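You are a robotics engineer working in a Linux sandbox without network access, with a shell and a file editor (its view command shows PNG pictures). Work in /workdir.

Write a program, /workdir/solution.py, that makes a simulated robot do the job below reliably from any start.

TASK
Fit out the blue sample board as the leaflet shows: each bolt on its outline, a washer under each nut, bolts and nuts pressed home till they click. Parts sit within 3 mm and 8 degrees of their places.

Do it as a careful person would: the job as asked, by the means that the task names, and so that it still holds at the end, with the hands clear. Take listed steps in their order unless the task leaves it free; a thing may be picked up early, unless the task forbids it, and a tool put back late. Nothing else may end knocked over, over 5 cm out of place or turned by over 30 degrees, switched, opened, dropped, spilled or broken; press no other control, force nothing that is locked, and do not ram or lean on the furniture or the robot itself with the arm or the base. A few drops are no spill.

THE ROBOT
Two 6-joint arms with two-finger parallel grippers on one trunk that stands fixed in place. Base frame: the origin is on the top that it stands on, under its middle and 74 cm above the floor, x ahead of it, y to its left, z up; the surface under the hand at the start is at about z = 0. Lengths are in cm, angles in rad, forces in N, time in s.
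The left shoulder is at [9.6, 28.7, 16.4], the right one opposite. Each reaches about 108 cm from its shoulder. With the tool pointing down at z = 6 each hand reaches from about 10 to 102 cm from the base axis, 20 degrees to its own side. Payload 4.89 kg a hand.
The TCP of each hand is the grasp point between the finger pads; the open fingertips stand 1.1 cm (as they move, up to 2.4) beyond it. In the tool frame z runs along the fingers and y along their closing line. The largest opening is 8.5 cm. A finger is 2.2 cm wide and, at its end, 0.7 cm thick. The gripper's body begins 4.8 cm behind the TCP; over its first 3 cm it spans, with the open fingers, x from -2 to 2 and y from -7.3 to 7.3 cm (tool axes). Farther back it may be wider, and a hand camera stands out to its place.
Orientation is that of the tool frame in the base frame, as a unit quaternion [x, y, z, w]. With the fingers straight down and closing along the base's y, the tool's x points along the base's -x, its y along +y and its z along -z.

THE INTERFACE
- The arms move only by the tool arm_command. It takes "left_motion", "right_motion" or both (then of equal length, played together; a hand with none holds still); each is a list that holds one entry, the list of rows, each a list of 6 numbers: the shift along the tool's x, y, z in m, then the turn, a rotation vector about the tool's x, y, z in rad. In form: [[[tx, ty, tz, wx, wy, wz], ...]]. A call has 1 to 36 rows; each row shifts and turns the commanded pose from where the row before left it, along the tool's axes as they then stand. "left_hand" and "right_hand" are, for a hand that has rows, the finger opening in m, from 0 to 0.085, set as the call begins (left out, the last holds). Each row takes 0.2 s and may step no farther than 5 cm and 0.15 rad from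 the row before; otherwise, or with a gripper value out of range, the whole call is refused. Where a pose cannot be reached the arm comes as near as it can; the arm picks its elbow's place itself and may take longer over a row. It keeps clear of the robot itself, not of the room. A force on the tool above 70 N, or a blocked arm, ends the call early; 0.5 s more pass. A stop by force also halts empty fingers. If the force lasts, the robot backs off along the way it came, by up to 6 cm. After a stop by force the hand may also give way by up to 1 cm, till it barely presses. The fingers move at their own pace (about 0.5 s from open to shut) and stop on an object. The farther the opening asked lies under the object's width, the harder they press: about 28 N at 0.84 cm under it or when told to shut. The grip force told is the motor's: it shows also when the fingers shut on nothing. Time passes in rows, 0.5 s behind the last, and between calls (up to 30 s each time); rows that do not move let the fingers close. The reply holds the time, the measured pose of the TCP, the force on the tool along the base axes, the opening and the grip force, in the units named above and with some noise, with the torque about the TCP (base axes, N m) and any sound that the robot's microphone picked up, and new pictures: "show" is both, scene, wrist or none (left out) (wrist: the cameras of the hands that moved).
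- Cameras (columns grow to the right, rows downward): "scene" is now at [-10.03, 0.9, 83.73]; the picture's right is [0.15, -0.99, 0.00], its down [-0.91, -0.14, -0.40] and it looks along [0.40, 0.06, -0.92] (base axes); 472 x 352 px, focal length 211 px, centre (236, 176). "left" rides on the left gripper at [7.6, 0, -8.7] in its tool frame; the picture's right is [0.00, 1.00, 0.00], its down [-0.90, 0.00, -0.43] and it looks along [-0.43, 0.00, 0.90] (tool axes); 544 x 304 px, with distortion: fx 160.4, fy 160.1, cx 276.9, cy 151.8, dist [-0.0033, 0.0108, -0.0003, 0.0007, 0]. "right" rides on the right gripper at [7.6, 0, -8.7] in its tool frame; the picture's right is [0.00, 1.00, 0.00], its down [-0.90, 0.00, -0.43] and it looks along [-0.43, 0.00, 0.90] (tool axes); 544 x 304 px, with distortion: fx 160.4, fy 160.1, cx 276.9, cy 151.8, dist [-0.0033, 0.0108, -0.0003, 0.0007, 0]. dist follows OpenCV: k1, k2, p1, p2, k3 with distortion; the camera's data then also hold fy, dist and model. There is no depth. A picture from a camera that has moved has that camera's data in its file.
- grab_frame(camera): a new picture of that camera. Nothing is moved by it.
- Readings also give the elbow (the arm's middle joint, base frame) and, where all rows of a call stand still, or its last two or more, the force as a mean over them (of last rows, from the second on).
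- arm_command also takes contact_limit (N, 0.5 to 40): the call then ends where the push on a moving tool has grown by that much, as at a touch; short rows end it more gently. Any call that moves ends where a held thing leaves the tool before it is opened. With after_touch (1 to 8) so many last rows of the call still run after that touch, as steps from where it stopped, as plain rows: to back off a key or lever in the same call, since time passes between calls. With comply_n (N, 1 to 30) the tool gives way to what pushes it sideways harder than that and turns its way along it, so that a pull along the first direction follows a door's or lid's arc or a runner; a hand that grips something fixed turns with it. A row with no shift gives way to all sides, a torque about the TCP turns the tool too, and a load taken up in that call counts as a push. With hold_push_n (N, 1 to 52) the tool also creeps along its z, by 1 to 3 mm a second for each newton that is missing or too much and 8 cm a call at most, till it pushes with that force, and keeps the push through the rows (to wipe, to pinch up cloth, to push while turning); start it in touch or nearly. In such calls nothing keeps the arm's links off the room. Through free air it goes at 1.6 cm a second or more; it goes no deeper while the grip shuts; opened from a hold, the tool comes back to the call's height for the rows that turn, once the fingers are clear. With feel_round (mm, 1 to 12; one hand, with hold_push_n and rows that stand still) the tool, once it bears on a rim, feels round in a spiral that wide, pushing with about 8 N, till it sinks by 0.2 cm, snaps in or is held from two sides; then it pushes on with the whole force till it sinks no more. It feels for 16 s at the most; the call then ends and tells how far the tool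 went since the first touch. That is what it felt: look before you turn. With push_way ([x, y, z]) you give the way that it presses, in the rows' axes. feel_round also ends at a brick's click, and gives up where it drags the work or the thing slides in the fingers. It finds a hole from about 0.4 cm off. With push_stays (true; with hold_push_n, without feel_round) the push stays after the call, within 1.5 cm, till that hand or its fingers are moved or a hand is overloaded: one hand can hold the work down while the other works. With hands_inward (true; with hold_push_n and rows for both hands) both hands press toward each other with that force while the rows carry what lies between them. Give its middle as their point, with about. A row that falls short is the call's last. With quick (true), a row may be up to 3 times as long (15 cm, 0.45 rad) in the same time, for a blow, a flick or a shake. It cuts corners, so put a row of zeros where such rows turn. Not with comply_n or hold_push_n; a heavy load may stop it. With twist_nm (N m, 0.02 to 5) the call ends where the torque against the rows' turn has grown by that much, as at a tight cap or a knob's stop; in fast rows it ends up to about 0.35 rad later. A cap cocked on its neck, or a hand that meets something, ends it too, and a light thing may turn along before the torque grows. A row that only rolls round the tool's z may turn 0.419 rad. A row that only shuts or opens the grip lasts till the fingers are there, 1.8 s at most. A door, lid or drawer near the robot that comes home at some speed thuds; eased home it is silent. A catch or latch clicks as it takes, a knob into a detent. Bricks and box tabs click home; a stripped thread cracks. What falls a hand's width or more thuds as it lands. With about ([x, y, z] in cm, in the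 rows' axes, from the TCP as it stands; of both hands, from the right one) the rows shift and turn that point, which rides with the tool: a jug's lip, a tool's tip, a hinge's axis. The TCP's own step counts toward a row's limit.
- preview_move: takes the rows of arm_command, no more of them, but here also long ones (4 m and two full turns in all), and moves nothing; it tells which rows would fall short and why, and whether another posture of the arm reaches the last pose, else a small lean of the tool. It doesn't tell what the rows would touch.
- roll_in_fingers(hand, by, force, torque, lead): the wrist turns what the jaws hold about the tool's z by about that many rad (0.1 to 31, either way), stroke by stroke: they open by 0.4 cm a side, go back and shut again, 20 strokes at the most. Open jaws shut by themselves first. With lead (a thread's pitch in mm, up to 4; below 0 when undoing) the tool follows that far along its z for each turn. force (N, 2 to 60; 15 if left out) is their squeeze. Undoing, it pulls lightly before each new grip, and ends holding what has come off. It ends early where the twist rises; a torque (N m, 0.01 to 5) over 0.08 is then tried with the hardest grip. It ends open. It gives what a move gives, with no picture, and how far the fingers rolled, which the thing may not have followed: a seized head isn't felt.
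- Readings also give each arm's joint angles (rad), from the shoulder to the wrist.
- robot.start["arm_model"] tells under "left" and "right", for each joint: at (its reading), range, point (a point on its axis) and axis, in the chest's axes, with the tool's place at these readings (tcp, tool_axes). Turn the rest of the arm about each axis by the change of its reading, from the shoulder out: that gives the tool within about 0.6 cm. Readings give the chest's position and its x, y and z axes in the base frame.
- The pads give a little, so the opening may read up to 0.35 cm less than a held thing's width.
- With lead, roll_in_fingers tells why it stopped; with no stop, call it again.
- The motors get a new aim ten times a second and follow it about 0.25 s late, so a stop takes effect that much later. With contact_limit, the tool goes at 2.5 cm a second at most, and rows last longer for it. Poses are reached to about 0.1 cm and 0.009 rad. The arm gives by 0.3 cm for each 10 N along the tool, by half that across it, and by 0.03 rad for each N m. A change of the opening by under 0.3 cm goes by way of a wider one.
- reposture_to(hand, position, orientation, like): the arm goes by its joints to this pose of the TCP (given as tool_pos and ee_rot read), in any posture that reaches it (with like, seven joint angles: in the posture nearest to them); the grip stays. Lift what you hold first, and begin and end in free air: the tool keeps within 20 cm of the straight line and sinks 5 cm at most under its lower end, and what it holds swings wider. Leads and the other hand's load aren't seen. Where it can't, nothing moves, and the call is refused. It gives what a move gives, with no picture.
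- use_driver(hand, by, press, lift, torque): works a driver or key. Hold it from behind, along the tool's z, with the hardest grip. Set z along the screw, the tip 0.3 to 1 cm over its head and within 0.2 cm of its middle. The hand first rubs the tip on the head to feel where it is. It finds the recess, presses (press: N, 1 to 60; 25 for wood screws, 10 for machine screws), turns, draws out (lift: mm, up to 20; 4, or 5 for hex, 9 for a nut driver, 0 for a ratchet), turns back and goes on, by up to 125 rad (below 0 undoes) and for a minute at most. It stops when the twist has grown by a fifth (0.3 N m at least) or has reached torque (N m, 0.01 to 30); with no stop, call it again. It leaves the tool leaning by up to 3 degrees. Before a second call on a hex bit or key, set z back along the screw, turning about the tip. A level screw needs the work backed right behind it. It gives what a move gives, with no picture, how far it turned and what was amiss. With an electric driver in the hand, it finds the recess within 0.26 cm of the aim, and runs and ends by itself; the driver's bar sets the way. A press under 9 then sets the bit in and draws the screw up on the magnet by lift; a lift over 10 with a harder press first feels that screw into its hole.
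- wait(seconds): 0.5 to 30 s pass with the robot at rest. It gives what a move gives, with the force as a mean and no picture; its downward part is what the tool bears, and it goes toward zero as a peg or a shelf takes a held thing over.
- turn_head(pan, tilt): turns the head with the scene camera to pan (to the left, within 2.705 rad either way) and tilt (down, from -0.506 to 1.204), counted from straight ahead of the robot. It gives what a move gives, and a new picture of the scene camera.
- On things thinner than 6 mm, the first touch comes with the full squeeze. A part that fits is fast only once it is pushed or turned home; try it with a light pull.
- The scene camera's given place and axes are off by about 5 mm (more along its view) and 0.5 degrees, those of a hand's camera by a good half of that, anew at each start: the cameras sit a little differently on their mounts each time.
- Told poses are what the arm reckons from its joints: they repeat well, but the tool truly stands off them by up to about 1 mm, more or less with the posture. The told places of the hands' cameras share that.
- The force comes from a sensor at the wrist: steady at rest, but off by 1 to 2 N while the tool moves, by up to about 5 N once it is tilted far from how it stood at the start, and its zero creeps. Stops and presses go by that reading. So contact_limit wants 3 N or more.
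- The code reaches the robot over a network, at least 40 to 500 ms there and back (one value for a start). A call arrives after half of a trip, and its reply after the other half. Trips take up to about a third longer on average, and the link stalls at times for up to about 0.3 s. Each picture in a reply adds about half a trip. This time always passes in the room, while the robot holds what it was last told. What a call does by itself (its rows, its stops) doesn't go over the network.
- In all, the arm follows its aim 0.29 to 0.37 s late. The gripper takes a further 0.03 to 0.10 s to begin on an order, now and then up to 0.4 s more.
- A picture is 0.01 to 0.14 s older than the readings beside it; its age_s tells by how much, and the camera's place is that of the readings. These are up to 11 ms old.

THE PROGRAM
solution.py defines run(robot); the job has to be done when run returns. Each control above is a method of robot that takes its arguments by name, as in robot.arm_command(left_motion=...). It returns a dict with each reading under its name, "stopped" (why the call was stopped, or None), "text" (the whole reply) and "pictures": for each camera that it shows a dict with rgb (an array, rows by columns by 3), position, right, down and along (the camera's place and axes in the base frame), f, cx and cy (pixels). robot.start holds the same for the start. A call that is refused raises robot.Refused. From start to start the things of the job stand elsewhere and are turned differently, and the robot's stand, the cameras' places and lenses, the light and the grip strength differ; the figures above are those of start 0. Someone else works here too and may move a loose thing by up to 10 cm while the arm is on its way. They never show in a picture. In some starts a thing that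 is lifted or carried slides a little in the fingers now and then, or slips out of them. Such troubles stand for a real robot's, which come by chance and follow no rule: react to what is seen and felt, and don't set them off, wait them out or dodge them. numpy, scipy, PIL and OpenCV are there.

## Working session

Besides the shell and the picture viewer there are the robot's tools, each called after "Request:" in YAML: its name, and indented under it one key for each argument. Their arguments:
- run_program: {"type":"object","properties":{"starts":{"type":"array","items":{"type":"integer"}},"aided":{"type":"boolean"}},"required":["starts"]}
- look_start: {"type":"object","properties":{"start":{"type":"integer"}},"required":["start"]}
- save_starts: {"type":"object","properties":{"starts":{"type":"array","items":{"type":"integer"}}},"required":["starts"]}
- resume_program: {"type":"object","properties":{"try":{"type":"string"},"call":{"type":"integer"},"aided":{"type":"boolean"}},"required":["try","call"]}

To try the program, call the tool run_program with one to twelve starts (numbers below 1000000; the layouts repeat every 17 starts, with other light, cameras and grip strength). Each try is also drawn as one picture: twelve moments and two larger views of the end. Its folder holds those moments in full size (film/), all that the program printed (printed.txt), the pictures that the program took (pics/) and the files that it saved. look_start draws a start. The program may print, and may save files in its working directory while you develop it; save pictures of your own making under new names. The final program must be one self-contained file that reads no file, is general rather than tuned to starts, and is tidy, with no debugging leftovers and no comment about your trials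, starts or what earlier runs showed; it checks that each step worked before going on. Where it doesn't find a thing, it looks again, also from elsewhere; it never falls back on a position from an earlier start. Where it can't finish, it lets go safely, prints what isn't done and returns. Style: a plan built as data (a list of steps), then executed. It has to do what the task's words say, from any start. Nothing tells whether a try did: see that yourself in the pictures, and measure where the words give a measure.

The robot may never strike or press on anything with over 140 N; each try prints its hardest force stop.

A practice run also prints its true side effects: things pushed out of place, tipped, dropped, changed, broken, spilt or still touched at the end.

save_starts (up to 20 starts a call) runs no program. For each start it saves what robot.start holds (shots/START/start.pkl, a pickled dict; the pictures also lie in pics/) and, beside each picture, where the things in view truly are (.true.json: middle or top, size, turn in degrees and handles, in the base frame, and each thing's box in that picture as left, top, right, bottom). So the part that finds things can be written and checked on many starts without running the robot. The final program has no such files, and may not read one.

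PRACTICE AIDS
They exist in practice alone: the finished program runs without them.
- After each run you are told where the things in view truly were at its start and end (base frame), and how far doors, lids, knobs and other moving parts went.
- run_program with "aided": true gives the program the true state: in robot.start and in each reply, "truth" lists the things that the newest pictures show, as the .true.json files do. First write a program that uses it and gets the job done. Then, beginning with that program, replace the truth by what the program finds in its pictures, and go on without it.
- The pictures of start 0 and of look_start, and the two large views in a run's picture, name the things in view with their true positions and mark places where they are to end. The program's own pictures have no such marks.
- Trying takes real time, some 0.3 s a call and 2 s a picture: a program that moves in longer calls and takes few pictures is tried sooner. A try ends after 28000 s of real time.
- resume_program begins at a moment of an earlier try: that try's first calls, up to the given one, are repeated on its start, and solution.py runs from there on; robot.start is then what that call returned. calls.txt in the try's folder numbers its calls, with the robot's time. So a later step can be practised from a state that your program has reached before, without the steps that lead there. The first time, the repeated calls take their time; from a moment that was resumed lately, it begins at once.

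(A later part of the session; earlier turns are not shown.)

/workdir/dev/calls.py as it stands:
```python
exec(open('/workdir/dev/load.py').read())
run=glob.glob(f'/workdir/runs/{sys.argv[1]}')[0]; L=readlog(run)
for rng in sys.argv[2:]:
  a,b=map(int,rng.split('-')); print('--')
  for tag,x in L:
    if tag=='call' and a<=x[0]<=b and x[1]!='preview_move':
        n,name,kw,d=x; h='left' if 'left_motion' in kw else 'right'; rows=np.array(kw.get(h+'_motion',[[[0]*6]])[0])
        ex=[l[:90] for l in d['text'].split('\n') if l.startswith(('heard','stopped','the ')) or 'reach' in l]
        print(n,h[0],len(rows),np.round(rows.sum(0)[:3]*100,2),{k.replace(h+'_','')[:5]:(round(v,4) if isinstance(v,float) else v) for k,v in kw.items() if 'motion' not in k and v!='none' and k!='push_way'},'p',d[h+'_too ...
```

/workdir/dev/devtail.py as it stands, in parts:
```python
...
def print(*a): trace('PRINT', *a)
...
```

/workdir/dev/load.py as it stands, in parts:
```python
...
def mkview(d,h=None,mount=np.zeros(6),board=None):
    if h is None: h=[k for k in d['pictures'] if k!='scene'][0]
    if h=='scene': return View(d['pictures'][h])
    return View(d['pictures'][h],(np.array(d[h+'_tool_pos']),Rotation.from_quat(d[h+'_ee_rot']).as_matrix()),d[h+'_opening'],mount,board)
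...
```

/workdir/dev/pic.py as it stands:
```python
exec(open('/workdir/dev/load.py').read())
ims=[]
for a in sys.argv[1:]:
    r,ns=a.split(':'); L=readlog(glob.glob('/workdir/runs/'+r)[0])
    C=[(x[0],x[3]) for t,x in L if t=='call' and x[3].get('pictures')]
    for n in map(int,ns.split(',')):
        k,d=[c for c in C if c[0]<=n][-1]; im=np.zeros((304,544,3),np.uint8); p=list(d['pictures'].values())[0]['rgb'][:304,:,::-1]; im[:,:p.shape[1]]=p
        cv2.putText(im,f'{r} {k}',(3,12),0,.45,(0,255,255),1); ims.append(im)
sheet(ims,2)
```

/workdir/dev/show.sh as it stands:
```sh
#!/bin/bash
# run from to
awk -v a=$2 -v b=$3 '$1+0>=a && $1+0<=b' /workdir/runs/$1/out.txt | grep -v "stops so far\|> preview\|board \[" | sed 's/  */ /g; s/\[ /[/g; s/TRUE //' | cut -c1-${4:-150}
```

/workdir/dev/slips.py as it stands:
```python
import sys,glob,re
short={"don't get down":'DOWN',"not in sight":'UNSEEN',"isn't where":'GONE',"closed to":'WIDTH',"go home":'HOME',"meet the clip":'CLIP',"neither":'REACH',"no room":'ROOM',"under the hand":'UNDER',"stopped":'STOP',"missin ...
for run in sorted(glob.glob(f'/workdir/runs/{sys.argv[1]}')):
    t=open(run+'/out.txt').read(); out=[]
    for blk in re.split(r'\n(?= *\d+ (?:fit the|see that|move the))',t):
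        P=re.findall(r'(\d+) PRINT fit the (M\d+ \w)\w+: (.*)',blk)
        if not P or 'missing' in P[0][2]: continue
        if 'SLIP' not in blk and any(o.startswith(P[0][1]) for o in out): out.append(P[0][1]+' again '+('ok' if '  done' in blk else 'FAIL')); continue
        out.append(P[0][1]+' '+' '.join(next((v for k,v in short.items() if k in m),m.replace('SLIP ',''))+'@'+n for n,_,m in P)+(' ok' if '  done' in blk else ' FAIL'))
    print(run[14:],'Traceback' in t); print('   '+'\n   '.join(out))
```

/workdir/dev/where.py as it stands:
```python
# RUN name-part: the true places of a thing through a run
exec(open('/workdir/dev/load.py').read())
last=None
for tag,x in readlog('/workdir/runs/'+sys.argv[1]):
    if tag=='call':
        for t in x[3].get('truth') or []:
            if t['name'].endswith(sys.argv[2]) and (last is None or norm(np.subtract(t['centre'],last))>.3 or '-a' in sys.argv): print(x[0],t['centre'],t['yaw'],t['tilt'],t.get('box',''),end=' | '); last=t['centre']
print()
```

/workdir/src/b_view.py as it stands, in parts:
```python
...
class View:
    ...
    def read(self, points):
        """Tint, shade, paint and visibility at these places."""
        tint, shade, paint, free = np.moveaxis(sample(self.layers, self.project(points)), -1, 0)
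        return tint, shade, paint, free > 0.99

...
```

Request:
run_program:
  starts: [160,161,162,163,164,165]
  aided: true

```text
start 160: the program ran to its end; ended at 2322 s after 1401 calls; force stops 0; side effects: sb washer10 is still touched; picture: runs/035_start160/film.png
truly, at the start (base frame, cm): blue sample board middle [36.9, 8.1, 2.7], turned -95.0 degrees; size ten washer middle [43.4, -29.3, 2.7], turned -80.0 degrees; size twelve washer middle [41.8, -19.8, 2.7], turned -80.0 degrees; size sixteen washer middle [44.2, -34.0, 2.8], turned -80.0 degrees; size twenty washer middle [41.0, -15.1, 2.8], turned -80.0 degrees; size twenty-four washer middle [42.6, -24.6, 2.8], turned -80.0 degrees; size ten bolt middle [35.5, 45.1, 2.3], turned -90.0 degrees; size twelve bolt middle [43.5, 31.9, 0.8], turned -160.0 degrees; size sixteen nut middle [47.0, -40.4, 0.7], turned -179.0 degrees; size sixteen bolt middle [40.5, 54.2, 1.0], turned -113.0 degrees; size twenty nut middle [34.0, -40.3, 0.8], turned 9.0 degrees; size twenty bolt middle [26.7, 49.8, 1.3], turned -134.0 degrees; size twenty-four nut middle [10.0, -23.1, 1.0], turned 76.0 degrees; size twenty-four bolt middle [21.4, 37.0, 1.7], turned 63.0 degrees; leaflet middle [60.5, 7.9, 13.3], turned -90.0 degrees; washer board middle [42.6, -24.6, 1.6], turned -80.0 degrees
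truly, at the end (base frame, cm): blue sample board middle [36.9, 8.1, 2.7], turned -95.0 degrees; size ten washer middle [33.2, 21.2, 4.2], turned -174.0 degrees; size twelve washer middle [32.6, 15.0, 2.2], turned -174.0 degrees; size sixteen washer middle [32.0, 8.9, 2.3], turned 7.0 degrees; size twenty washer middle [31.3, 2.7, 2.3], turned -173.0 degrees; size twenty-four washer middle [30.8, -3.6, 2.3], turned -173.0 degrees; size ten bolt middle [35.5, 45.5, 2.3], turned -89.0 degrees; size twelve bolt middle [43.5, 31.9, 0.8], turned -160.0 degrees; size sixteen bolt middle [40.5, 54.2, 1.0], turned -113.0 degrees; size twenty bolt middle [26.7, 49.8, 1.3], turned -134.0 degrees; size twenty-four nut middle [10.0, -23.1, 1.0], turned 76.0 degrees; size twenty-four bolt middle [21.4, 37.0, 1.7], turned 63.0 degrees; bolt rest middle [35.6, 40.2, 2.2], turned -90.0 degrees; leaflet middle [60.5, 7.9, 13.3], turned -90.0 degrees; pivot nut middle [35.0, 61.8, 0.7], turned -51.0 degrees; pivot washer middle [43.5, 62.4, 2.8], turned -90.0 degrees

start 161: the program ran to its end; ended at 1921 s after 1088 calls; force stops 0; side effects: none; picture: runs/035_start161/film.png
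truly, at the start (base frame, cm): blue sample board middle [31.9, 2.5, 2.7], turned -91.0 degrees; size twenty-four washer middle [36.8, -30.8, 2.8], turned -83.0 degrees; size twelve bolt middle [45.6, 18.1, 0.8], turned 7.0 degrees; size sixteen bolt middle [45.1, 48.6, 1.0], turned -62.0 degrees; size twenty nut middle [57.6, -29.6, 0.8], turned -134.0 degrees; size twenty bolt middle [24.5, 35.2, 1.3], turned 14.0 degrees; size twenty-four bolt middle [47.2, 36.0, 1.7], turned -52.0 degrees; leaflet middle [59.9, -1.2, 13.3], turned -92.0 degrees; bolt rest middle [33.8, 34.7, 2.2], turned -92.0 degrees; washer board middle [36.8, -30.8, 1.6], turned -83.0 degrees; pivot washer middle [43.5, 57.4, 2.8], turned -90.0 degrees
truly, at the end (base frame, cm): blue sample board middle [31.9, 2.5, 2.7], turned -91.0 degrees; size twelve washer middle [27.0, 9.1, 2.2], turned -171.0 degrees; size sixteen washer middle [26.9, 2.9, 2.3], turned 9.0 degrees; size twenty washer middle [26.8, -3.3, 2.3], turned -173.0 degrees; size twenty-four washer middle [26.7, -9.5, 2.3], turned 8.0 degrees; size ten nut middle [27.1, 15.3, 2.7], turned -91.0 degrees; size ten bolt middle [34.0, 15.2, 3.3], turned -90.0 degrees; size twelve nut middle [27.0, 9.1, 2.9], turned 88.0 degrees; size twelve bolt middle [34.2, 9.0, 3.4], turned -91.0 degrees; size sixteen nut middle [26.9, 2.9, 3.1], turned -151.0 degrees; size sixteen bolt middle [34.5, 2.8, 3.7], turned -90.0 degrees; size twenty nut middle [26.8, -3.3, 3.2], turned 89.0 degrees; size twenty bolt middle [35.0, -3.4, 4.0], turned -91.0 degrees; size twenty-four nut middle [26.7, -9.5, 3.5], turned -151.0 degrees; size twenty-four bolt middle [35.5, -9.6, 4.4], turned -91.0 degrees; leaflet middle [59.9, -1.2, 13.3], turned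 -92.0 degrees

start 162: the program ran to its end; ended at 1890 s after 1401 calls; force stops 0; side effects: none; picture: runs/035_start162/film.png
truly, at the start (base frame, cm): blue sample board middle [33.5, 3.0, 2.7], turned -90.0 degrees; size ten washer middle [45.3, -37.0, 2.7], turned -94.0 degrees; size twelve washer middle [46.1, -27.5, 2.7], turned -94.0 degrees; size sixteen washer middle [45.0, -41.8, 2.8], turned -94.0 degrees; size twenty washer middle [46.5, -22.7, 2.8], turned -94.0 degrees; size twenty-four washer middle [45.7, -32.3, 2.8], turned -94.0 degrees; size ten bolt middle [34.7, 39.6, 2.3], turned -85.0 degrees; size twelve nut middle [48.3, -47.8, 0.5], turned 3.0 degrees; size twelve bolt middle [47.8, 44.6, 0.8], turned -32.0 degrees; size sixteen bolt middle [24.2, 41.6, 1.0], turned 158.0 degrees; size twenty nut middle [32.4, -18.2, 0.8], turned -63.0 degrees; size twenty bolt middle [46.7, 23.4, 1.3], turned -96.0 degrees; size twenty-four nut middle [17.0, -1.8, 1.0], turned 113.0 degrees; size twenty-four bolt middle [47.1, 32.2, 1.7], turned -121.0 degrees; leaflet middle [61.4, 3.0, 13.3], turned -90.0 degrees; bolt rest middle [35.2, 34.3, 2.2], turned -85.0 degrees
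truly, at the end (base frame, cm): blue sample board middle [33.5, 3.0, 2.7], turned -90.0 degrees; size ten washer middle [28.6, 15.7, 2.2], turned -20.0 degrees; size twelve washer middle [28.5, 9.6, 2.2], turned 176.0 degrees; size sixteen washer middle [28.5, 3.4, 2.3], turned -5.0 degrees; size twenty washer middle [28.4, -2.8, 2.3], turned 175.0 degrees; size twenty-four washer middle [28.4, -9.1, 2.3], turned -12.0 degrees; size ten nut middle [33.5, -23.1, 0.4], turned -164.0 degrees; size ten bolt middle [35.4, 15.7, 3.3], turned -90.0 degrees; size twelve nut middle [48.3, -47.8, 0.5], turned 4.0 degrees; size twelve bolt middle [35.7, 9.5, 3.4], turned -90.0 degrees; size sixteen nut middle [28.5, 3.3, 3.1], turned 90.0 degrees; size sixteen bolt middle [14.7, 36.6, 1.0], turned 98.0 degrees; size twenty nut middle [28.5, -2.9, 3.2], turned -90.0 degrees; size twenty bolt middle [36.7, -2.9, 4.0], turned -91.0 degrees; size twenty-four nut middle [28.5, -9.1, 3.5], turned -30.0 degrees; size twenty-four bolt middle [37.3, -9.1, 4.4], turned -90.0 degrees

start 163: the program ran to its end; ended at 2484 s after 1401 calls; force stops 0; side effects: none; picture: runs/035_start163/film.png
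truly, at the start (base frame, cm): blue sample board middle [24.9, 3.1, 2.7], turned -3.0 degrees; size twelve washer middle [38.6, -17.8, 2.7], turned -97.0 degrees; size twenty washer middle [39.2, -13.1, 2.8], turned -97.0 degrees; size twenty-four washer middle [38.1, -22.6, 2.8], turned -97.0 degrees; size ten bolt middle [35.6, 41.2, 2.3], turned -86.0 degrees; size twelve bolt middle [45.6, 31.2, 0.8], turned 137.0 degrees; size sixteen bolt middle [23.9, 28.8, 1.0], turned 87.0 degrees; size twenty nut middle [29.7, -22.9, 0.8], turned 133.0 degrees; size twenty bolt middle [24.3, 45.4, 1.3], turned 123.0 degrees; size twenty-four nut middle [45.9, -42.4, 1.0], turned 140.0 degrees; size twenty-four bolt middle [36.0, 36.0, 3.4], turned -86.0 degrees; leaflet middle [58.4, -8.1, 13.3], turned -92.0 degrees; washer board middle [38.1, -22.6, 1.6], turned -97.0 degrees; bolt rest middle [36.0, 35.9, 2.2], turned -86.0 degrees; pivot washer middle [43.5, 57.4, 2.8], turned -90.0 degrees
truly, at the end (base frame, cm): blue sample board middle [24.9, 3.0, 2.7], turned -3.0 degrees; size ten washer middle [11.9, -1.3, 2.2], turned 78.0 degrees; size twelve washer middle [18.1, -1.6, 2.2], turned 66.0 degrees; size sixteen washer middle [24.3, -1.9, 2.3], turned -102.0 degrees; size twenty washer middle [30.6, -2.3, 2.3], turned -101.0 degrees; size twenty-four washer middle [36.7, -2.7, 2.3], turned -102.0 degrees; size ten nut middle [11.9, -1.2, 2.7], turned -123.0 degrees; size ten bolt middle [12.3, 5.7, 3.3], turned -3.0 degrees; size twelve nut middle [18.4, -6.4, 3.1], turned 84.0 degrees; size twelve bolt middle [18.5, 5.6, 3.4], turned -3.0 degrees; size sixteen nut middle [24.3, -1.9, 3.1], turned 57.0 degrees; size sixteen bolt middle [24.7, 5.6, 3.7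], turned -3.0 degrees; size twenty nut middle [30.5, -2.3, 3.2], turned -123.0 degrees; size twenty bolt middle [31.0, 5.9, 4.0], turned -3.0 degrees; size twenty-four nut middle [36.7, -2.7, 3.5], turned 116.0 degrees; size twenty-four bolt middle [37.2, 6.2, 4.4], turned -3.0 degrees

start 164: the program ran to its end; ended at 1441 s after 878 calls; force stops 0; side effects: none; picture: runs/035_start164/film.png
truly, at the start (base frame, cm): blue sample board middle [21.2, 2.7, 2.7], turned 81.0 degrees; size ten washer middle [39.3, -35.8, 2.7], turned -90.0 degrees; size twelve washer middle [39.3, -26.2, 2.7], turned -90.0 degrees; size sixteen washer middle [39.3, -40.6, 2.8], turned -90.0 degrees; size twenty washer middle [39.2, -21.4, 2.8], turned -90.0 degrees; size twenty-four washer middle [39.3, -31.0, 2.8], turned -90.0 degrees; size ten bolt middle [35.1, 40.3, 2.3], turned -94.0 degrees; size twelve nut middle [36.5, -3.0, 0.5], turned -66.0 degrees; size twelve bolt middle [39.5, 30.9, 0.9], turned -173.0 degrees; size sixteen bolt middle [42.1, 18.5, 1.0], turned 166.0 degrees; size twenty nut middle [49.2, -26.9, 0.8], turned 114.0 degrees; size twenty bolt middle [25.2, 32.5, 1.3], turned -174.0 degrees; size twenty-four nut middle [25.6, -39.3, 1.0], turned -85.0 degrees; size twenty-four bolt middle [46.7, 40.0, 1.7], turned -71.0 degrees; leaflet middle [61.4, 3.0, 13.3], turned -90.0 degrees; washer board middle [39.3, -31.0, 1.6], turned -90.0 degrees
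truly, at the end (base frame, cm): blue sample board middle [21.1, 2.7, 2.7], turned 81.0 degrees; size twelve washer middle [25.1, -4.5, 2.2], turned -16.0 degrees; size sixteen washer middle [26.0, 1.7, 2.3], turned -9.0 degrees; size twenty washer middle [26.9, 7.8, 2.3], turned -9.0 degrees; size twenty-four washer middle [27.8, 14.0, 2.3], turned 7.0 degrees; size ten nut middle [24.1, -10.6, 2.7], turned -38.0 degrees; size ten bolt middle [17.3, -9.6, 3.3], turned 81.0 degrees; size twelve nut middle [25.0, -4.5, 2.9], turned -40.0 degrees; size twelve bolt middle [17.9, -3.4, 3.4], turned 82.0 degrees; size sixteen nut middle [26.0, 1.6, 3.1], turned -38.0 degrees; size sixteen bolt middle [18.5, 2.8, 3.7], turned 82.0 degrees; size twenty nut middle [26.9, 7.8, 3.2], turned 141.0 degrees; size twenty bolt middle [18.8, 9.0, 4.1], turned 80.0 degrees; size twenty-four nut middle [27.8, 13.9, 3.5], turned -39.0 degrees; size twenty-four bolt middle [19.1, 15.2, 4.4], turned 81.0 degrees; bolt rest middle [34.2, 35.1, 2.2], turned -96.0 degrees

start 165: the program ran to its end; ended at 2293 s after 1201 calls; force stops 0; side effects: none; picture: runs/035_start165/film.png
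truly, at the start (base frame, cm): blue sample board middle [20.1, 7.7, 2.7], turned -90.0 degrees; size ten washer middle [39.0, -23.3, 2.7], turned -89.0 degrees; size twelve washer middle [38.8, -13.7, 2.7], turned -89.0 degrees; size sixteen washer middle [39.1, -28.1, 2.8], turned -89.0 degrees; size twenty washer middle [38.7, -8.9, 2.8], turned -89.0 degrees; size twenty-four washer middle [38.9, -18.5, 2.8], turned -89.0 degrees; size ten bolt middle [33.6, 48.6, 2.3], turned -81.0 degrees; size twelve bolt middle [42.1, 44.6, 0.8], turned -73.0 degrees; size sixteen nut middle [55.1, -29.0, 0.7], turned 26.0 degrees; size twenty nut middle [42.6, -43.4, 0.8], turned -146.0 degrees; size twenty bolt middle [35.9, 33.8, 3.1], turned -81.0 degrees; size twenty-four nut middle [22.6, -18.4, 1.0], turned -142.0 degrees; size twenty-four bolt middle [21.9, 40.7, 1.7], turned -16.0 degrees; leaflet middle [54.7, -1.4, 13.3], turned -94.0 degrees; washer board middle [38.9, -18.5, 1.6], turned -89.0 degrees; bolt rest middle [34.4, 43.4, 2.2], turned -81.0 degrees
truly, at the end (base frame, cm): blue sample board middle [20.0, 7.7, 2.7], turned -90.0 degrees; size ten washer middle [15.1, 20.4, 2.2], turned -29.0 degrees; size twelve washer middle [15.0, 14.2, 2.2], turned -177.0 degrees; size sixteen washer middle [15.0, 8.0, 2.3], turned 0.0 degrees; size twenty washer middle [15.0, 1.7, 2.3], turned 2.0 degrees; size twenty-four washer middle [15.0, -4.4, 2.3], turned 15.0 degrees; size ten nut middle [15.1, 20.4, 2.7], turned -30.0 degrees; size ten bolt middle [22.0, 20.4, 3.3], turned -90.0 degrees; size twelve nut middle [15.1, 14.2, 2.9], turned 150.0 degrees; size twelve bolt middle [22.3, 14.2, 3.4], turned -90.0 degrees; size sixteen nut middle [15.0,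 8.0, 3.1], turned -150.0 degrees; size sixteen bolt middle [22.6, 8.0, 3.7], turned 89.0 degrees; size twenty nut middle [15.0, 1.8, 3.2], turned -150.0 degrees; size twenty bolt middle [23.3, 1.8, 4.0], turned -90.0 degrees; size twenty-four nut middle [15.0, -4.4, 3.5], turned 30.0 degrees; size twenty-four bolt middle [23.9, -4.4, 4.5], turned -90.0 degrees
```

```bash
cd /workdir; python3 dev/slips.py '035_*' | cut -c1-250; bash dev/show.sh 035_start160 0 130 200 | head -50
```

```text
035_start160 False
   M24 b UNSEEN@91 GONE@157 GONE@237 REACH@346 FAIL
   M20 b REACH@428 REACH@528 GONE@592 GONE@651 FAIL
   M16 b REACH@672 UNSEEN@707 UNSEEN@742 UNSEEN@777 FAIL
   M12 b WIDTH@806 WIDTH@882 WIDTH@940 WIDTH@998 FAIL
   M10 b GONE@1022 GONE@1066 REACH@1166 GONE@1219 FAIL
035_start161 False
   M24 n way@512 ok
   M20 n way@652 ok
   M16 n way@825 ok
   M12 n UNDER@906 way@947 ok
   M10 n way@1027 ok
035_start162 False
   M16 b STOP@172 the right hand gets no look at it@248 the right hand gets no look at it@323 the right hand gets no look at it@398 FAIL
   M24 n way@1028 ok
   M20 n way@1130 DOWN@1166 ok
   M16 n STOP@1288 ok
   M12 n STOP@1369 FAIL
035_start163 False
   M16 b it has left the fingers@187 ok
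   M24 n way@578 HOME@660 ok
   M20 n over@769 ok
   M16 n way@856 REACH@927 DOWN@984 DOWN@1021 FAIL
   M12 n way@1055 UNDER@1096 WIDTH@1156 REACH@1254 FAIL
035_start164 False
   M12 b DOWN@214 DOWN@241 ok
   M20 n way@615 ok
   M16 n way@697 ok
   M12 n way@780 ok
035_start165 False
   M16 b way@222 ok
   M24 n over@641 ok
   M16 n UNDER@757 way@789 ok
   M12 n over@927 ok
   M10 n way@1095 ok
 0 raise the hands
 2 look over the table
 7 spot 0.73 [38. 8.5 2.07 4.63]
 7 calibrate the right camera
 20 spot 0.55 [37. 8. 2.07 4.63]
 20 calib [-0.01 -0.06 0.4 -0. 0. 0. 36.93 8.12 4.62] [(351, 0.12), (454, 0.12), (300, 0.13), (356, 0.13)]
 20 survey the right side
 33 calibrate the left camera
 48 spot 0.53 [36.5 8.5 2.07 4.63]
 48 calib [-0.01 -0.06 0.81 0.01 -0. 0. 36.95 8.16 4.62] [(337, 0.17), (324, 0.15), (407, 0.14), (393, 0.14)]
 48 survey the left side
 62 fit the M24 bolt
 91 PRINT fit the M24 bolt: it is not in sight
 110 candidate 0.48 0.48 rival 0.48 [10.94 -54.77 1.74 0.03 0.02] err [-12.93 -91.45 0.04] yaw -151 tilt 6
```

```bash
cd /workdir && python3 dev/pic.py 035_start160:20,30,42,48,52,55,58,61
```

```text
(no output)
```

View /workdir/v/a.png

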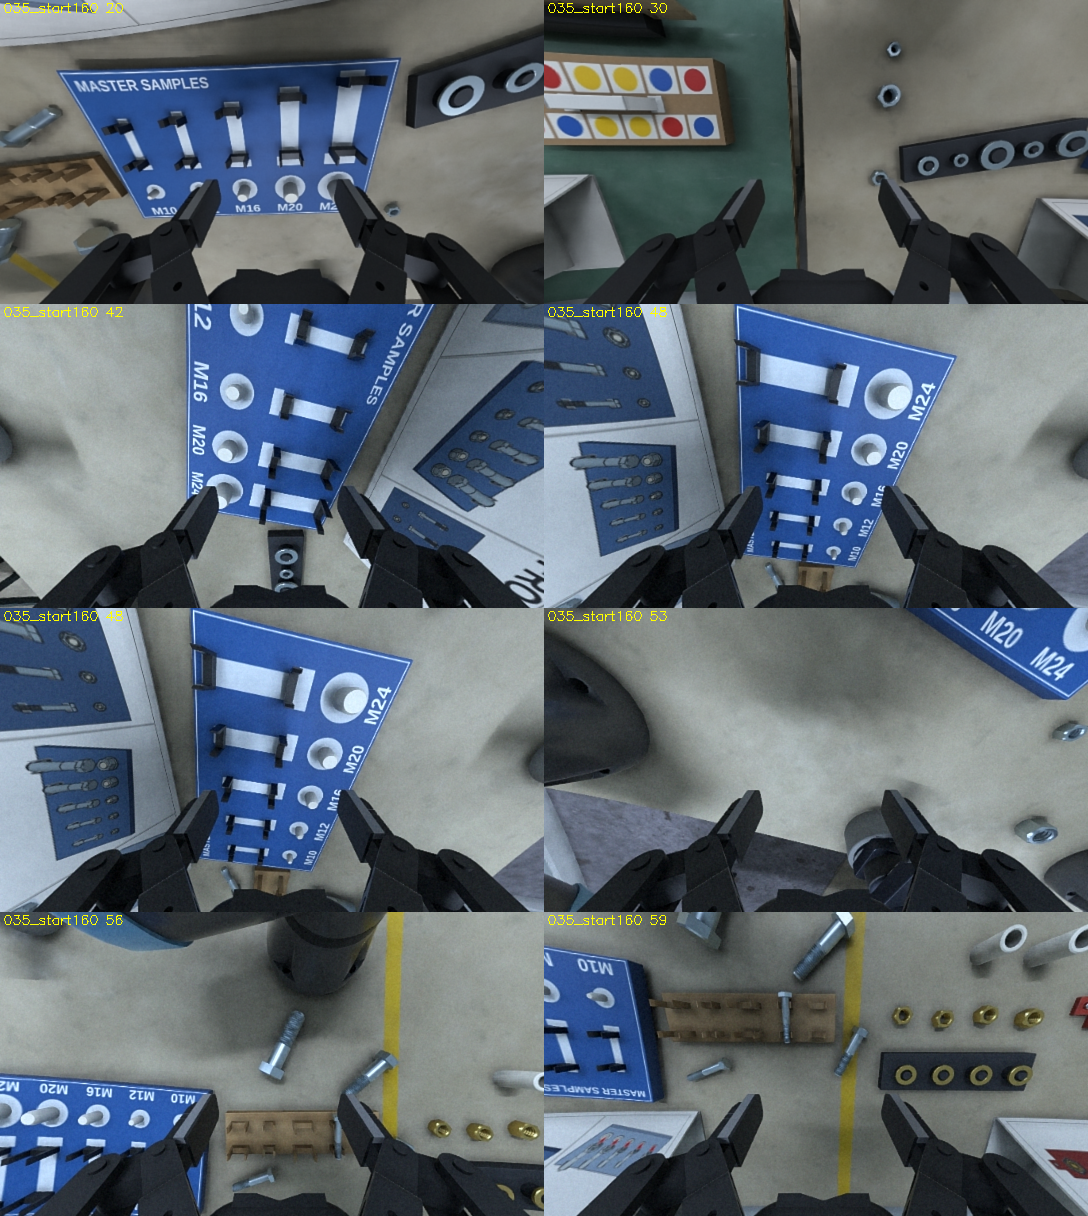

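```bash
cd /workdir && cat > dev/cast.py <<'E'
exec(open('/workdir/dev/load.py').read())
import os
VERBOSE=False
seen={}
rows=[]
for run in sorted(glob.glob('/workdir/runs/*_start*'))[::-1]:
    s=int(run.split('start')[-1])
    if s in seen or not os.path.exists(run+'/log.pkl'): continue
    f=open(run+'/log.pkl','rb'); P={'left':[],'right':[]}
    while True:
        try: tag,x=pickle.load(f)
        except Exception: break
        if tag!='call': continue
        if x[0]>62: break
        for h in x[3].get('pictures',{}):
            if h!='scene': P[h].append(x[3])
    if min(map(len,P.values()))<7: continue
    seen[s]=1
    for h in P:
        ref=[]
        for d in P[h]:
            v=mkview(d,h); r,g,b=np.log(np.moveaxis(v.rgb,-1,0)+8)
            ref.append(np.median((b-r)-v.layers[...,0]))
        rows.append((np.median(ref),s,h,np.round(ref,2),run[14:]))
rows.sort(key=lambda r:r[0])
pickle.dump(rows,open('/tmp/cast.pkl','wb'))
print(len(rows),np.percentile([r[0] for r in rows],[0,5,25,50,75,95,100]))
for r in rows[:5]+rows[-10:]+[r for r in rows if r[1]==160]: print(round(r[0],2),*r[2:])
E
python3 dev/cast.py; df -h /workdir | tail -1
```

```text
216 [-0.433 -0.334 -0.251 -0.204 -0.167 -0.109 -0.059]
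-0.43 right [-0.43 -0.44 -0.43 -0.42 -0.43 -0.44 -0.44 -0.43] 028_start132
-0.37 right [-0.37 -0.37 -0.38 -0.36 -0.37 -0.37 -0.37 -0.36] 020_start70
-0.36 left [-0.36 -0.35 -0.38 -0.35 -0.36 -0.36 -0.37 -0.38] 033_start125
-0.36 right [-0.34 -0.36 -0.35 -0.35 -0.36 -0.36 -0.36 -0.36] 018_start20
-0.35 right [-0.33 -0.35 -0.34 -0.34 -0.35 -0.35 -0.35 -0.35] 020_start69
-0.11 right [-0.11 -0.11 -0.11 -0.1  -0.1  -0.11 -0.11 -0.11] 034_start157
-0.11 left [-0.11 -0.11 -0.11 -0.11 -0.1  -0.11 -0.11 -0.11] 034_start157
-0.1 right [-0.09 -0.1  -0.1  -0.09 -0.11 -0.11 -0.11 -0.1 ] 024_start6
-0.1 right [-0.11 -0.1  -0.11 -0.09 -0.09 -0.09 -0.1  -0.09] 024_start11
-0.09 left [-0.09 -0.07 -0.1  -0.08 -0.09 -0.09 -0.09 -0.1 ] 033_start142
-0.08 right [-0.09 -0.08 -0.09 -0.07 -0.07 -0.08 -0.08 -0.08] 015_start45
-0.07 left [-0.07 -0.06 -0.08 -0.07 -0.06 -0.08 -0.08 -0.08] 023_start102
-0.07 right [-0.06 -0.08 -0.06 -0.06 -0.07 -0.07 -0.08 -0.07] 035_start160
-0.07 left [-0.06 -0.07 -0.07 -0.07 -0.06 -0.07 -0.07 -0.07] 035_start165
-0.06 right [-0.06 -0.06 -0.06 -0.06 -0.05 -0.05 -0.06 -0.06] 018_start30
-0.26 left [-0.29  0.   -0.31  0.    0.   -0.31 -0.25 -0.28] 035_start160
-0.07 right [-0.06 -0.08 -0.06 -0.06 -0.07 -0.07 -0.08 -0.07] 035_start160
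/dev/vda        252G   18G   64G  22% /
```

```bash
cd /workdir && python3 dev/where.py 035_start162 'sixteen bolt'; python3 dev/calls.py 035_start162 168-173 | cut -c1-230; awk '$1>=173 && $1<=260' runs/035_start162/out.txt | cut -c1-220 | head -40
```

```text
1 [24.2, 41.6, 1.0] 158.0 30  | 172 [14.7, 36.6, 1.0] 98.0 90  | 
--
168 r 2 [ 0.04  0.02 -0.02] {'conta': 5} p [23.97, 41.46, 5.16] F [-0.7, 0.3, -0.4] T [-0.03, -0.1, -0.02] o 2.76 0.1 
169 r 13 [ 0.14 -0.04  2.59] {'conta': 4.5} p [23.96, 41.49, 2.51] F [-0.5, 0.7, 0.3] T [-0.07, -0.05, -0.02] o 2.76 0.0 
170 r 5 [0. 0. 0.] {'hand': 0.006} p [23.97, 41.48, 2.56] F [-0.4, -0.3, 2.4] T [0.0, -0.18, -0.02] o 1.5 25.5 
172 r 3 [-0.39  0.02 -8.94] {'conta': 12} p [23.91, 41.24, 11.4] F [-0.8, -0.2, 0.4] T [0.04, -0.13, -0.03] o 0.53 0.0 ['stopped in row 3 (right hand): the held thing left the tool;']
173 r 3 [0. 0. 0.] {} p [23.91, 41.24, 11.4] F [-1.1, -0.1, 0.2] T [0.03, -0.17, -0.02] o 0.53 0.0 
 173       LOST M16 bolt [23.91 41.24 11.4 ] 0.53
 189       candidate 0.73 0.73 rival 0.56 [14.7  36.75  1.03  4.84  0.06] TRUE err [-0.14  0.02  0.03] yaw 89 tilt 90
 191          > preview ['right hand would fall short: row 3, 4, 5, 6, 7, 8, 9, 10, 11, 12, 13, 14, 15, 16, 17, 18, 19 (row 3: the arm would meet the other arm; short by 0.9 cm']
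 192          > preview ['right hand would fall short: row 2, 3, 4, 5, 6, 7, 8, 9, 10, 11, 12, 13, 14, 15 (row 2: the arm would meet the other arm; short by 1.3 cm and 0.209 ra']
 193          > preview ['right hand would fall short: row 3, 4, 5, 6, 7, 8, 9, 10, 11, 12, 13, 14, 15, 16, 17, 18, 19 (row 3: the arm would meet the other arm; short by 0.9 cm']
 194          > preview ['right hand would fall short: row 3, 4, 5, 6, 7, 8, 9, 10, 11, 12, 13, 14, 15, 16, 17, 18, 19 (row 3: the arm would meet the other arm; short by 0.8 cm']
 195          > preview ['right hand would fall short: row 3, 4, 5, 6, 7, 8, 9, 10, 11, 12, 13, 14, 15, 16, 17, 18, 19 (row 3: the arm would meet the other arm; short by 0.9 cm']
 196          > preview ['right hand would fall short: row 3, 4, 5, 6, 7, 8, 9, 10, 11, 12, 13, 14, 15, 16, 17, 18, 19 (row 3: the arm would meet the other arm; short by 1.0 cm']
 197          > preview ['right hand would fall short: row 3, 5, 6, 8, 9, 10, 11, 12, 13, 14, 15 (row 3: the arm would meet the other arm; short by 0.7 cm and 0.122 rad; no cle']
 198          > preview ['right hand would fall short: row 2, 3, 4, 5, 6, 7, 8, 9, 10, 11, 12, 13, 14, 15 (row 2: the arm would meet the other arm; short by 2.4 cm and 0.349 ra']
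 199          > preview ['right hand would fall short: row 2, 3, 4, 5, 6, 7, 8, 9, 10, 11, 12, 13, 14, 15 (row 2: the arm would meet the other arm; short by 2.6 cm and 0.419 ra']
 200          > preview ['right hand would fall short: row 5, 6, 8, 9, 10, 11, 12, 13, 14, 15 (row 5: the arm would meet the other arm; short by 0.9 cm and 0.0 rad; no clear po']
 201          > preview ['right hand would fall short: row 3, 4, 5, 6, 7, 8, 9, 10, 11, 12, 13, 14, 15, 16, 17, 18, 19 (row 3: the arm would meet the other arm; short by 0.9 cm']
 202          > preview ['right hand would fall short: row 3, 4, 5, 6, 7, 8, 9, 10, 11, 12, 13, 14, 15, 16, 17, 18, 19 (row 3: the arm would meet the other arm; short by 1.0 cm']
 203          > preview ['right hand would fall short: row 3, 4, 5, 6, 7, 8, 9, 10, 11, 12, 13, 14, 15, 16, 17, 18, 19 (row 3: the arm would meet the other arm; short by 0.8 cm']
 204          > preview ['right hand would fall short: row 2, 3, 4, 5, 6, 7, 8, 9, 10, 11, 12, 13, 14, 15 (row 2: the arm would meet the other arm; short by 1.4 cm and 0.244 ra']
 205          > preview ['right hand would fall short: row 3, 4, 5, 6, 7, 8, 9, 10, 11, 12, 13, 14, 15 (row 3: the arm would meet the other arm; short by 4.0 cm and 0.559 rad; ']
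 206          > preview ['right hand would fall short: row 3, 4, 5, 6, 7, 8, 9, 10, 11, 12, 13, 14, 15, 16, 17, 18, 19 (row 3: the arm would meet the other arm; short by 1.1 cm']
 207          > preview ["right hand would fall short: row 8, 9, 10, 11, 12, 13, 14, 15 (row 8: the arm would meet the robot's body; short by 1.7 cm and 0.0 rad; no clear postu"]
 208          > preview ["right hand would fall short: row 8, 9, 10, 11, 12, 13, 14, 15 (row 8: the arm would meet the robot's body; short by 2.5 cm and 0.0 rad; no clear postu"]
 209          > preview ['right hand would fall short: row 3, 4, 5, 6, 7, 8, 9, 10, 11, 12, 13, 14, 15, 16, 17, 18, 19 (row 3: the arm would meet the other arm; short by 0.9 cm']
 210          > preview ['right hand would fall short: row 3, 4, 5, 6, 7, 8, 9, 10, 11, 12, 13, 14, 15, 16, 17, 18, 19 (row 3: the arm would meet the other arm; short by 0.8 cm']
 211          > preview ['right hand would fall short: row 2, 3, 4, 5, 6, 7, 8, 9, 10, 11, 12, 13, 14, 15 (row 2: the arm would meet the other arm; short by 3.4 cm and 0.506 ra']
 212          > preview ['right hand would fall short: row 2, 3, 4, 5, 6, 7, 8, 9, 10, 11, 12, 13, 14, 15 (row 2: the arm would meet the other arm; short by 3.2 cm and 0.541 ra']
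 213          > preview ['right hand would fall short: row 3, 4, 5, 6, 7, 8, 9, 10, 11, 12, 13, 14, 15, 16, 17, 18, 19 (row 3: the arm would meet the other arm; short by 0.8 cm']
 214          > preview ['right hand would fall short: row 3, 4, 5, 6, 7, 8, 9, 10, 11, 12, 13, 14, 15, 16, 17, 18, 19 (row 3: the arm would meet the other arm; short by 1.0 cm']
 215          > preview ['right hand would fall short: row 3, 4, 5, 6, 7, 8, 9, 10, 11, 12, 13, 14, 15, 16, 17, 18, 19 (row 3: the arm would meet the other arm; short by 0.8 cm']
 216          > preview ['right hand would fall short: row 3, 4, 5, 6, 7, 8, 9, 10, 11, 12, 13, 14, 15, 16, 17, 18, 19 (row 3: the arm would meet the other arm; short by 1.1 cm']
 217          > preview ['right hand would fall short: row 2, 3, 4, 5, 6, 7, 8, 9, 10, 11, 12, 13, 14, 15 (row 2: the arm would meet the other arm; short by 3.9 cm and 0.593 ra']
 218          > preview ["right hand would fall short: row 8, 9, 10, 11, 12, 13, 14, 15 (row 8: the arm would meet the robot's body; short by 1.5 cm and 0.0 rad; no clear postu"]
 219          > preview ['right hand would fall short: row 1, 2, 3, 4, 5, 6, 7, 8, 9, 10, 11, 12, 13, 14, 15 (row 1: the arm would meet the other arm; short by 0.4 cm and 0.07 ']
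 220          > preview ["right hand would fall short: row 8, 9, 10, 11, 12, 13, 14, 15 (row 8: the arm would meet the robot's body; short by 2.2 cm and 0.0 rad; no clear postu"]
 221          > preview ['right hand would fall short: row 2, 3, 4, 5, 6, 7, 8, 9, 10, 11, 12, 13, 14, 15 (row 2: the arm would meet the other arm; short by 2.5 cm and 0.454 ra']
 222          > preview ['right hand would fall short: row 3, 4, 5, 6, 7, 8, 9, 10, 11, 12, 13, 14, 15, 16, 17, 18 (row 3: the arm would meet the other arm; short by 1.4 cm and']
 223          > preview ['right hand would fall short: row 3, 4, 5, 6, 7, 8, 9, 10, 11, 12, 13, 14, 15, 16, 17, 18, 19 (row 3: the arm would meet the other arm; short by 1.0 cm']
 224          > preview ["right hand would fall short: row 8, 9, 10, 11, 12, 13, 14, 15 (row 8: the arm would meet the robot's body; short by 3.1 cm and 0.0 rad; no clear postu"]
 225          > preview ['right hand would fall short: row 3, 4, 5, 6, 7, 8, 9, 10, 11, 12, 13, 14, 15, 16, 17, 18, 19 (row 3: the arm would meet the other arm; short by 0.8 cm']
 226          > preview ['right hand would fall short: row 1, 2, 3, 4, 5, 6, 7, 8, 9, 10, 11, 12, 13, 14, 15 (row 1: the arm would meet the other arm; short by 0.7 cm and 0.122']
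 227          > preview ['right hand would fall short: row 2, 3, 4, 5, 6, 7, 8, 9, 10, 11, 12, 13, 14, 15 (row 2: the arm would meet the other arm; short by 3.0 cm and 0.576 ra']
 228          > preview ['right hand would fall short: row 3, 4, 5, 6, 7, 8, 9, 10, 11, 12, 13, 14, 15, 16, 17, 18 (row 3: the arm would meet the other arm; short by 1.3 cm and']
```

```bash
cd /workdir && python3 dev/where.py 035_start163 'sixteen nut'; python3 dev/where.py 035_start163 'twelve nut'; bash dev/show.sh 035_start163 856 1400 170 | grep -v "press \|eased" | head -90
```

```text
24 [4.9, -25.7, 0.7] -62.0 0  | 852 [4.9, -25.7, 9.6] -63.0 0  | 853 [20.2, -7.0, 9.5] -63.0 0  | 854 [34.2, -17.1, 1.2] -100.0 90  | 950 [33.8, -17.1, 0.7] -131.0 0  | 1179 [30.4, -17.9, 0.7] -147.0 1  | 1339 [29.2, -15.9, 0.7] -147.0 0  | 1377 [29.2, -15.8, 9.6] -146.0 0  | 1378 [24.4, -2.1, 9.5] 57.0 0  | 1381 [24.3, -2.1, 5.8] 57.0 0  | 1383 [24.2, -2.1, 5.3] 57.0 0  | 1385 [24.3, -2.0, 4.2] 57.0 0  | 1386 [24.3, -1.9, 3.1] 57.0 0  | 
11 [19.2, -12.6, 0.5] -105.0 0  | 1051 [19.2, -12.6, 9.6] -104.0 0  | 1052 [18.2, -2.1, 9.5] -63.0 0  | 1053 [18.4, -6.4, 3.1] 84.0 90  | 
 856 PRINT fit the M16 nut: SLIP way
 857 LOST M16 nut [20.85 -6.15 11.45] 0.0
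 873 upright 0.46 [29.05 -13.35 2.16] err [-5.15 3.75 0.96] yaw 10 tilt 90
 878 drag M16 nut [-0.96 59.43 4.54 -0.53 0. 0. ] [0.08 -1. -0. ] [0.09 -0.07 -0.59] [-0.2 -0.3 0.1]
 879 dragged [0.36 -3.55 -0.6 ] [0.8 0. -1.2]
 894 candidate 0.57 0.57 rival 0.45 [19.48 -5.17 4.45 -0.23 0. ] err [-17.09 8.19 3.25] yaw -3 tilt 90
 897 grasp left 1.73 [-1.02 47.21 6.39 -0.26 0. 0. ] 3.5 [0. 0. 1.94] 0 -1.33
 903 candidate 0.46 0.46 rival 0.35 [24.32 -1.6 5.4 0.1 0. ] err [-8.34 16.38 4.2 ] yaw 16 tilt 90
 906 grasp left 0.02 [-0.89 45.38 7.34 -0.06 0. 0. ] 3.5 [0. 0. 1.94] 0 -0.7
 912 candidate 0.43 0.43 rival 0.39 [34.61 -1.67 3.45 -0.09 0. ] err [-1.05 15.4 2.25] yaw 5 tilt 90
 927 PRINT fit the M16 nut: neither hand has room to take it
 943 upright 0.83 [34.14 -17.04 2.16] err [-0.06 0.06 0.96] yaw 10 tilt 90
 949 drag M16 nut [0.38 34.54 4.54 2.56 0. 0. ] [-0.98 0.2 -0. ] [0.01 0.02 0.25] [-0.7 -0.2 3.1]
 950 dragged [-3.5 0.7 0.16] [0.1 0.1 -0.1]
 965 candidate 0.85 0.85 rival 0.52 [33.81 -17.12 0.65 0.32 0. ] err [0.01 -0.02 -0.05] yaw -1 tilt 0
 968 grasp right 0.19 [0.36 34.86 2.59 2.05 0. 0. ] 3.5 [0. 0. 1.94] 0 -5.06
 974 candidate 0.86 0.86 rival 0.53 [33.81 -17.13 0.65 0.41 0. ] err [-0. -0.03 -0.05] yaw 4 tilt 0
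 977 grasp right 0.02 [0.36 34.85 2.59 2.14 0. 0. ] 3.5 [0. 0. 1.94] 0 -4.9
 980 exact 0.90 [33.83 -17.13 0.65 0.37 0. ] err [0.01 -0.04 -0.05] yaw 2 tilt 0
 984 PRINT fit the M16 nut: the fingers don't get down beside it
1000 candidate 0.86 0.86 rival 0.54 [33.8 -17.11 0.65 0.37 0. ] err [-0. -0.01 -0.05] yaw 2 tilt 0
1003 grasp right 0.98 [0.36 34.85 2.59 0.01 0. 0. ] 2.9 [0. 0. 1.94] 0 -4.94
1009 candidate 0.84 0.84 rival 0.52 [33.77 -17.12 0.65 0.3 0. ] err [-0.03 -0.01 -0.05] yaw -2 tilt 0
1012 grasp right 0.77 [0.36 34.82 2.59 -0.06 0. 0. ] 3.5 [0. 0. 1.94] 0 -4.62
1015 exact 0.87 [33.77 -17.11 0.65 0.3 0. ] err [-0.03 -0. -0.05] yaw -2 tilt 0
1021 PRINT fit the M16 nut: the fingers don't get down beside it
1027 fit the M12 nut
1027 candidate 0.85 0.85 rival 0.85 [19.16 -12.55 0.5 -0.24 0. ] err [-0.05 0.04 0. ] yaw 1 tilt 0
1030 grasp right -0.64 [0.72 29.38 2.58 0.09 0. 0. ] 3.0 [0. 0. 2.08] 0 -2.62
1036 candidate 0.87 0.87 rival 0.86 [19.15 -12.57 0.5 -0.22 0. ] err [-0.06 0.02 0. ] yaw 2 tilt 0
1039 grasp right -0.66 [0.72 29.35 2.58 0.1 0. 0. ] 3.0 [0. 0. 2.08] 0 -2.68
1042 exact 0.88 [19.14 -12.57 0.5 -0.25 0. ] err [-0.06 0.02 0. ] yaw 1 tilt 0
1049 grip 1.89 miss [0.04 -0.04 -0.09] F [-1.3 -0.7 0.9] False
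1055 PRINT fit the M12 nut: SLIP way
1056 LOST M12 nut [18.01 0.64 11.48] 0.0
1072 candidate 0.49 0.49 rival 0.48 [10.55 11.03 3.3 0.39 0. ] err [-0.66 19.1 0.2 ] yaw 28 tilt 90
1072 upright 0.25 [11.01 10.84 3.78] err [-7.39 17.24 0.68] yaw 6 tilt 90
1072 candidate 0.71 0.71 rival 0.44 [31.11 -15.51 3.46 0.31 0. ] err [9.34 -12.55 0.36] yaw 24 tilt 90
1075 grasp right 0.87 [0.44 33.98 5.54 -0.13 0. 0. ] 3.0 [0. 0. 2.08] 0 -5.0
1081 candidate 0.57 0.57 rival 0.87 [29.76 -13.95 0.5 -0.25 0. ] err [12.87 -4.53 -2.6 ] yaw -8 tilt 90
1081 candidate 0.52 0.52 rival 0.87 [29.76 -13.94 0.5 -0.18 0. ] err [12.52 -5.42 -2.6 ] yaw -4 tilt 90
1081 candidate 0.49 0.49 rival 0.37 [32.67 -16.31 3.3 0.27 0. ] err [11.14 -13.33 0.2 ] yaw 21 tilt 90
1081 candidate 0.77 0.77 rival 0.49 [19.18 -2.82 4.3 0.29 0. ] err [1.77 3.22 1.2 ] yaw 22 tilt 90
1084 grasp right 1.26 [0.92 39.13 6.38 0.42 0. 0. ] 3.0 [0. 0. 2.08] 0 -0.43
1090 candidate 0.52 0.52 rival 0.39 [18.86 -2.42 4.3 -0.23 0. ] err [-0.44 3.98 1.2 ] yaw -7 tilt 90
1090 candidate 0.52 0.52 rival 0.39 [18.86 -2.42 4.3 -0.23 0. ] err [-0.44 3.98 1.2 ] yaw -7 tilt 90
1093 grasp right -0.55 [0.93 39.42 6.38 0.94 0. 0. ] 3.0 [0. 0. 2.08] 0 -0.43
1096 exact 0.20 [18.9 -2.48 4.3 -0.34 0. ] err [-0.84 3.86 1.2 ] yaw -14 tilt 90
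1096 PRINT fit the M12 nut: it isn't under the hand
1112 candidate 0.59 0.59 rival 0.85 [29.64 -13.84 0.5 0.11 0. ] err [10.36 -8.63 -2.6 ] yaw 12 tilt 90
1112 candidate 0.54 0.54 rival 0.85 [29.66 -13.85 0.5 -0.25 0. ] err [12.74 -4.46 -2.6 ] yaw -8 tilt 90
1112 upright 0.56 [29.18 -13.22 1.71] err [10.78 -6.82 -1.39] yaw 6 tilt 90
1118 drag M12 nut [0.52 33.41 4.09 -2.9 0. 0. ] [-0.72 -0.69 -0. ] [0.02 0.02 -0.61] [0. -0.2 -0.1]
1119 dragged [-2.52 -2.43 -0.62] [0.2 0.1 0.2]
1134 candidate 0.61 0.61 rival 0.50 [33.69 -17.65 4.3 0.35 0. ] err [10.51 -15.81 1.2 ] yaw 26 tilt 90
1137 grasp right 0.2 [0.35 34.38 6.38 2.09 0. 0. ] 3.0 [0. 0. 2.08] 0 -6.42
1143 candidate 0.55 0.55 rival 0.53 [33.85 -17.28 1.3 0.15 0. ] err [13.7 -13.01 -1.8 ] yaw 14 tilt 90
1146 grasp right -0.49 [0.36 34.77 3.39 2.93 0. 0. ] 3.0 [0. 0. 2.08] 0 -4.96
1149 exact 0.62 [33.98 -17.19 1.3 0.06 0. ] err [14.9 -11.72 -1.8 ] yaw 9 tilt 90
1156 grip 2.39 miss [0.09 -0.01 0.01] F [-0.6 -0.4 1.8] False
1156 PRINT fit the M12 nut: the fingers closed to 2.39 cm
1172 candidate 0.60 0.60 rival 0.89 [29.88 -13.93 0.5 -0.33 0. ] err [13.29 -3.47 -2.6 ] yaw -13 tilt 90
1172 candidate 0.55 0.55 rival 0.89 [29.87 -13.95 0.5 0.04 0. ] err [11.13 -8.05 -2.6 ] yaw 9 tilt 90
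1172 upright 0.64 [33.85 -17.88 1.71] err [15.45 -11.48 -1.39] yaw 6 tilt 90
1178 drag M12 nut [0.35 33.41 4.09 -0.14 0. 0. ] [-0.98 -0.2 -0. ] [-0.1 0.04 -0.41] [-0.3 -0.2 3.3]
1179 dragged [-3.44 -0.73 -0.4 ] [2.1 -0.1 3.3]
1194 candidate 0.59 0.59 rival 0.85 [29.82 -13.98 0.5 -0.2 0. ] err [12.69 -5.18 -2.6 ] yaw -5 tilt 90
1194 candidate 0.56 0.56 rival 0.54 [30.3 -17.96 1.02 -0.33 0. ] err [14.99 -7.1 -2.08] yaw -13 tilt 90
1197 grasp right -0.59 [0.38 31.47 3.1 2.43 0. 0. ] 3.0 [0. 0. 2.08] 0 -5.86
1203 candidate 0.54 0.54 rival 0.57 [30.34 -18.02 1.03 -0.5 0. ] err [16.06 -4.43 -2.07] yaw -23 tilt 90
1203 candidate 0.66 0.66 rival 0.64 [15.46 -2.99 4.3 -0.07 0. ] err [-3.15 3.21 1.2 ] yaw 2 tilt 90
1206 grasp right 1.51 [0.99 37.86 6.38 -0.01 0. 0. ] 3.0 [0. 0. 2.08] 0 -0.83
1212 candidate 0.86 0.86 rival 0.69 [27.95 -16.31 4.3 0.07 0. ] err [8.78 -10.59 1.2 ] yaw 10 tilt 90
1215 grasp right 0.08 [0.46 31.05 6.38 -0.38 0. 0. ] 3.0 [0. 0. 2.08] 0 -5.88
1221 candidate 0.58 0.58 rival 0.84 [29.72 -14. 0.5 -0.38 0. ] err [13.34 -2.8 -2.6 ] yaw -16 tilt 90
1221 candidate 0.53 0.53 rival 0.84 [29.72 -13.98 0.5 -0.13 0. ] err [12.23 -6. -2.6 ] yaw -2 tilt 90
1221 candidate 0.53 0.53 rival 0.42 [29.76 -18.49 2.57 0.09 0. ] err [10.23 -13.06 -0.53] yaw 11 tilt 90
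1221 candidate 0.60 0.40 rival 0.48 [18.72 -2.37 3.3 -0.16 0. ] err [-0.34 4.03 0.2 ] yaw -3 tilt 90
1221 candidate 0.59 0.59 rival 0.84 [29.72 -14. 0.5 -0.38 0. ] err [13.34 -2.83 -2.6 ] yaw -16 tilt 90
1221 candidate 0.53 0.53 rival 0.50 [28.85 -16.29 4.85 0.04 0. ] err [10.03 -10.31 1.75] yaw 8 tilt 90
1224 grasp right -0.66 [0.37 30.65 4.65 -0.28 0. 0. ] 3.0 [0. 0. 2.08] 0 -6.43
1230 candidate 0.52 0.52 rival 0.56 [30.24 -17.96 1.07 -0.33 0. ] err [14.92 -7.16 -2.03] yaw -13 tilt 90
1230 candidate 0.57 0.57 rival 0.85 [29.75 -13.99 0.5 -0.35 0. ] err [13.27 -3.24 -2.6 ] yaw -14 tilt 90
1230 candidate 0.54 0.54 rival 0.60 [36.93 -7.7 2.57 -0.16 0. ] err [18.49 1.69 -0.53] yaw -3 tilt 90
1230 candidate 0.52 0.52 rival 0.85 [29.75 -13.99 0.5 -0.31 0. ] err [13.11 -3.81 -2.6 ] yaw -12 tilt 90
1233 grasp right 1.78 [0.54 44.22 4.65 1.39 0. 0. ] 3.0 [0. 0. 2.08] 0 -0.25
1239 candidate 0.63 0.43 rival 0.53 [30.69 -17.06 4.3 0.03 0. ] err [11.92 -11.08 1.2 ] yaw 8 tilt 90
1239 candidate 0.60 0.60 rival 0.88 [29.87 -13.88 0.5 -0.25 0. ] err [12.97 -4.38 -2.6 ] yaw -8 tilt 90
1239 candidate 0.54 0.54 rival 0.88 [29.88 -13.89 0.5 0.38 0. ] err [7.9 -11.2 -2.6] yaw 28 tilt 90
1239 candidate 0.52 0.52 rival 0.56 [31.9 -2.02 2.57 0.89 0. ] err [11.94 -7.68 -0.53] yaw -3 tilt 90
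```

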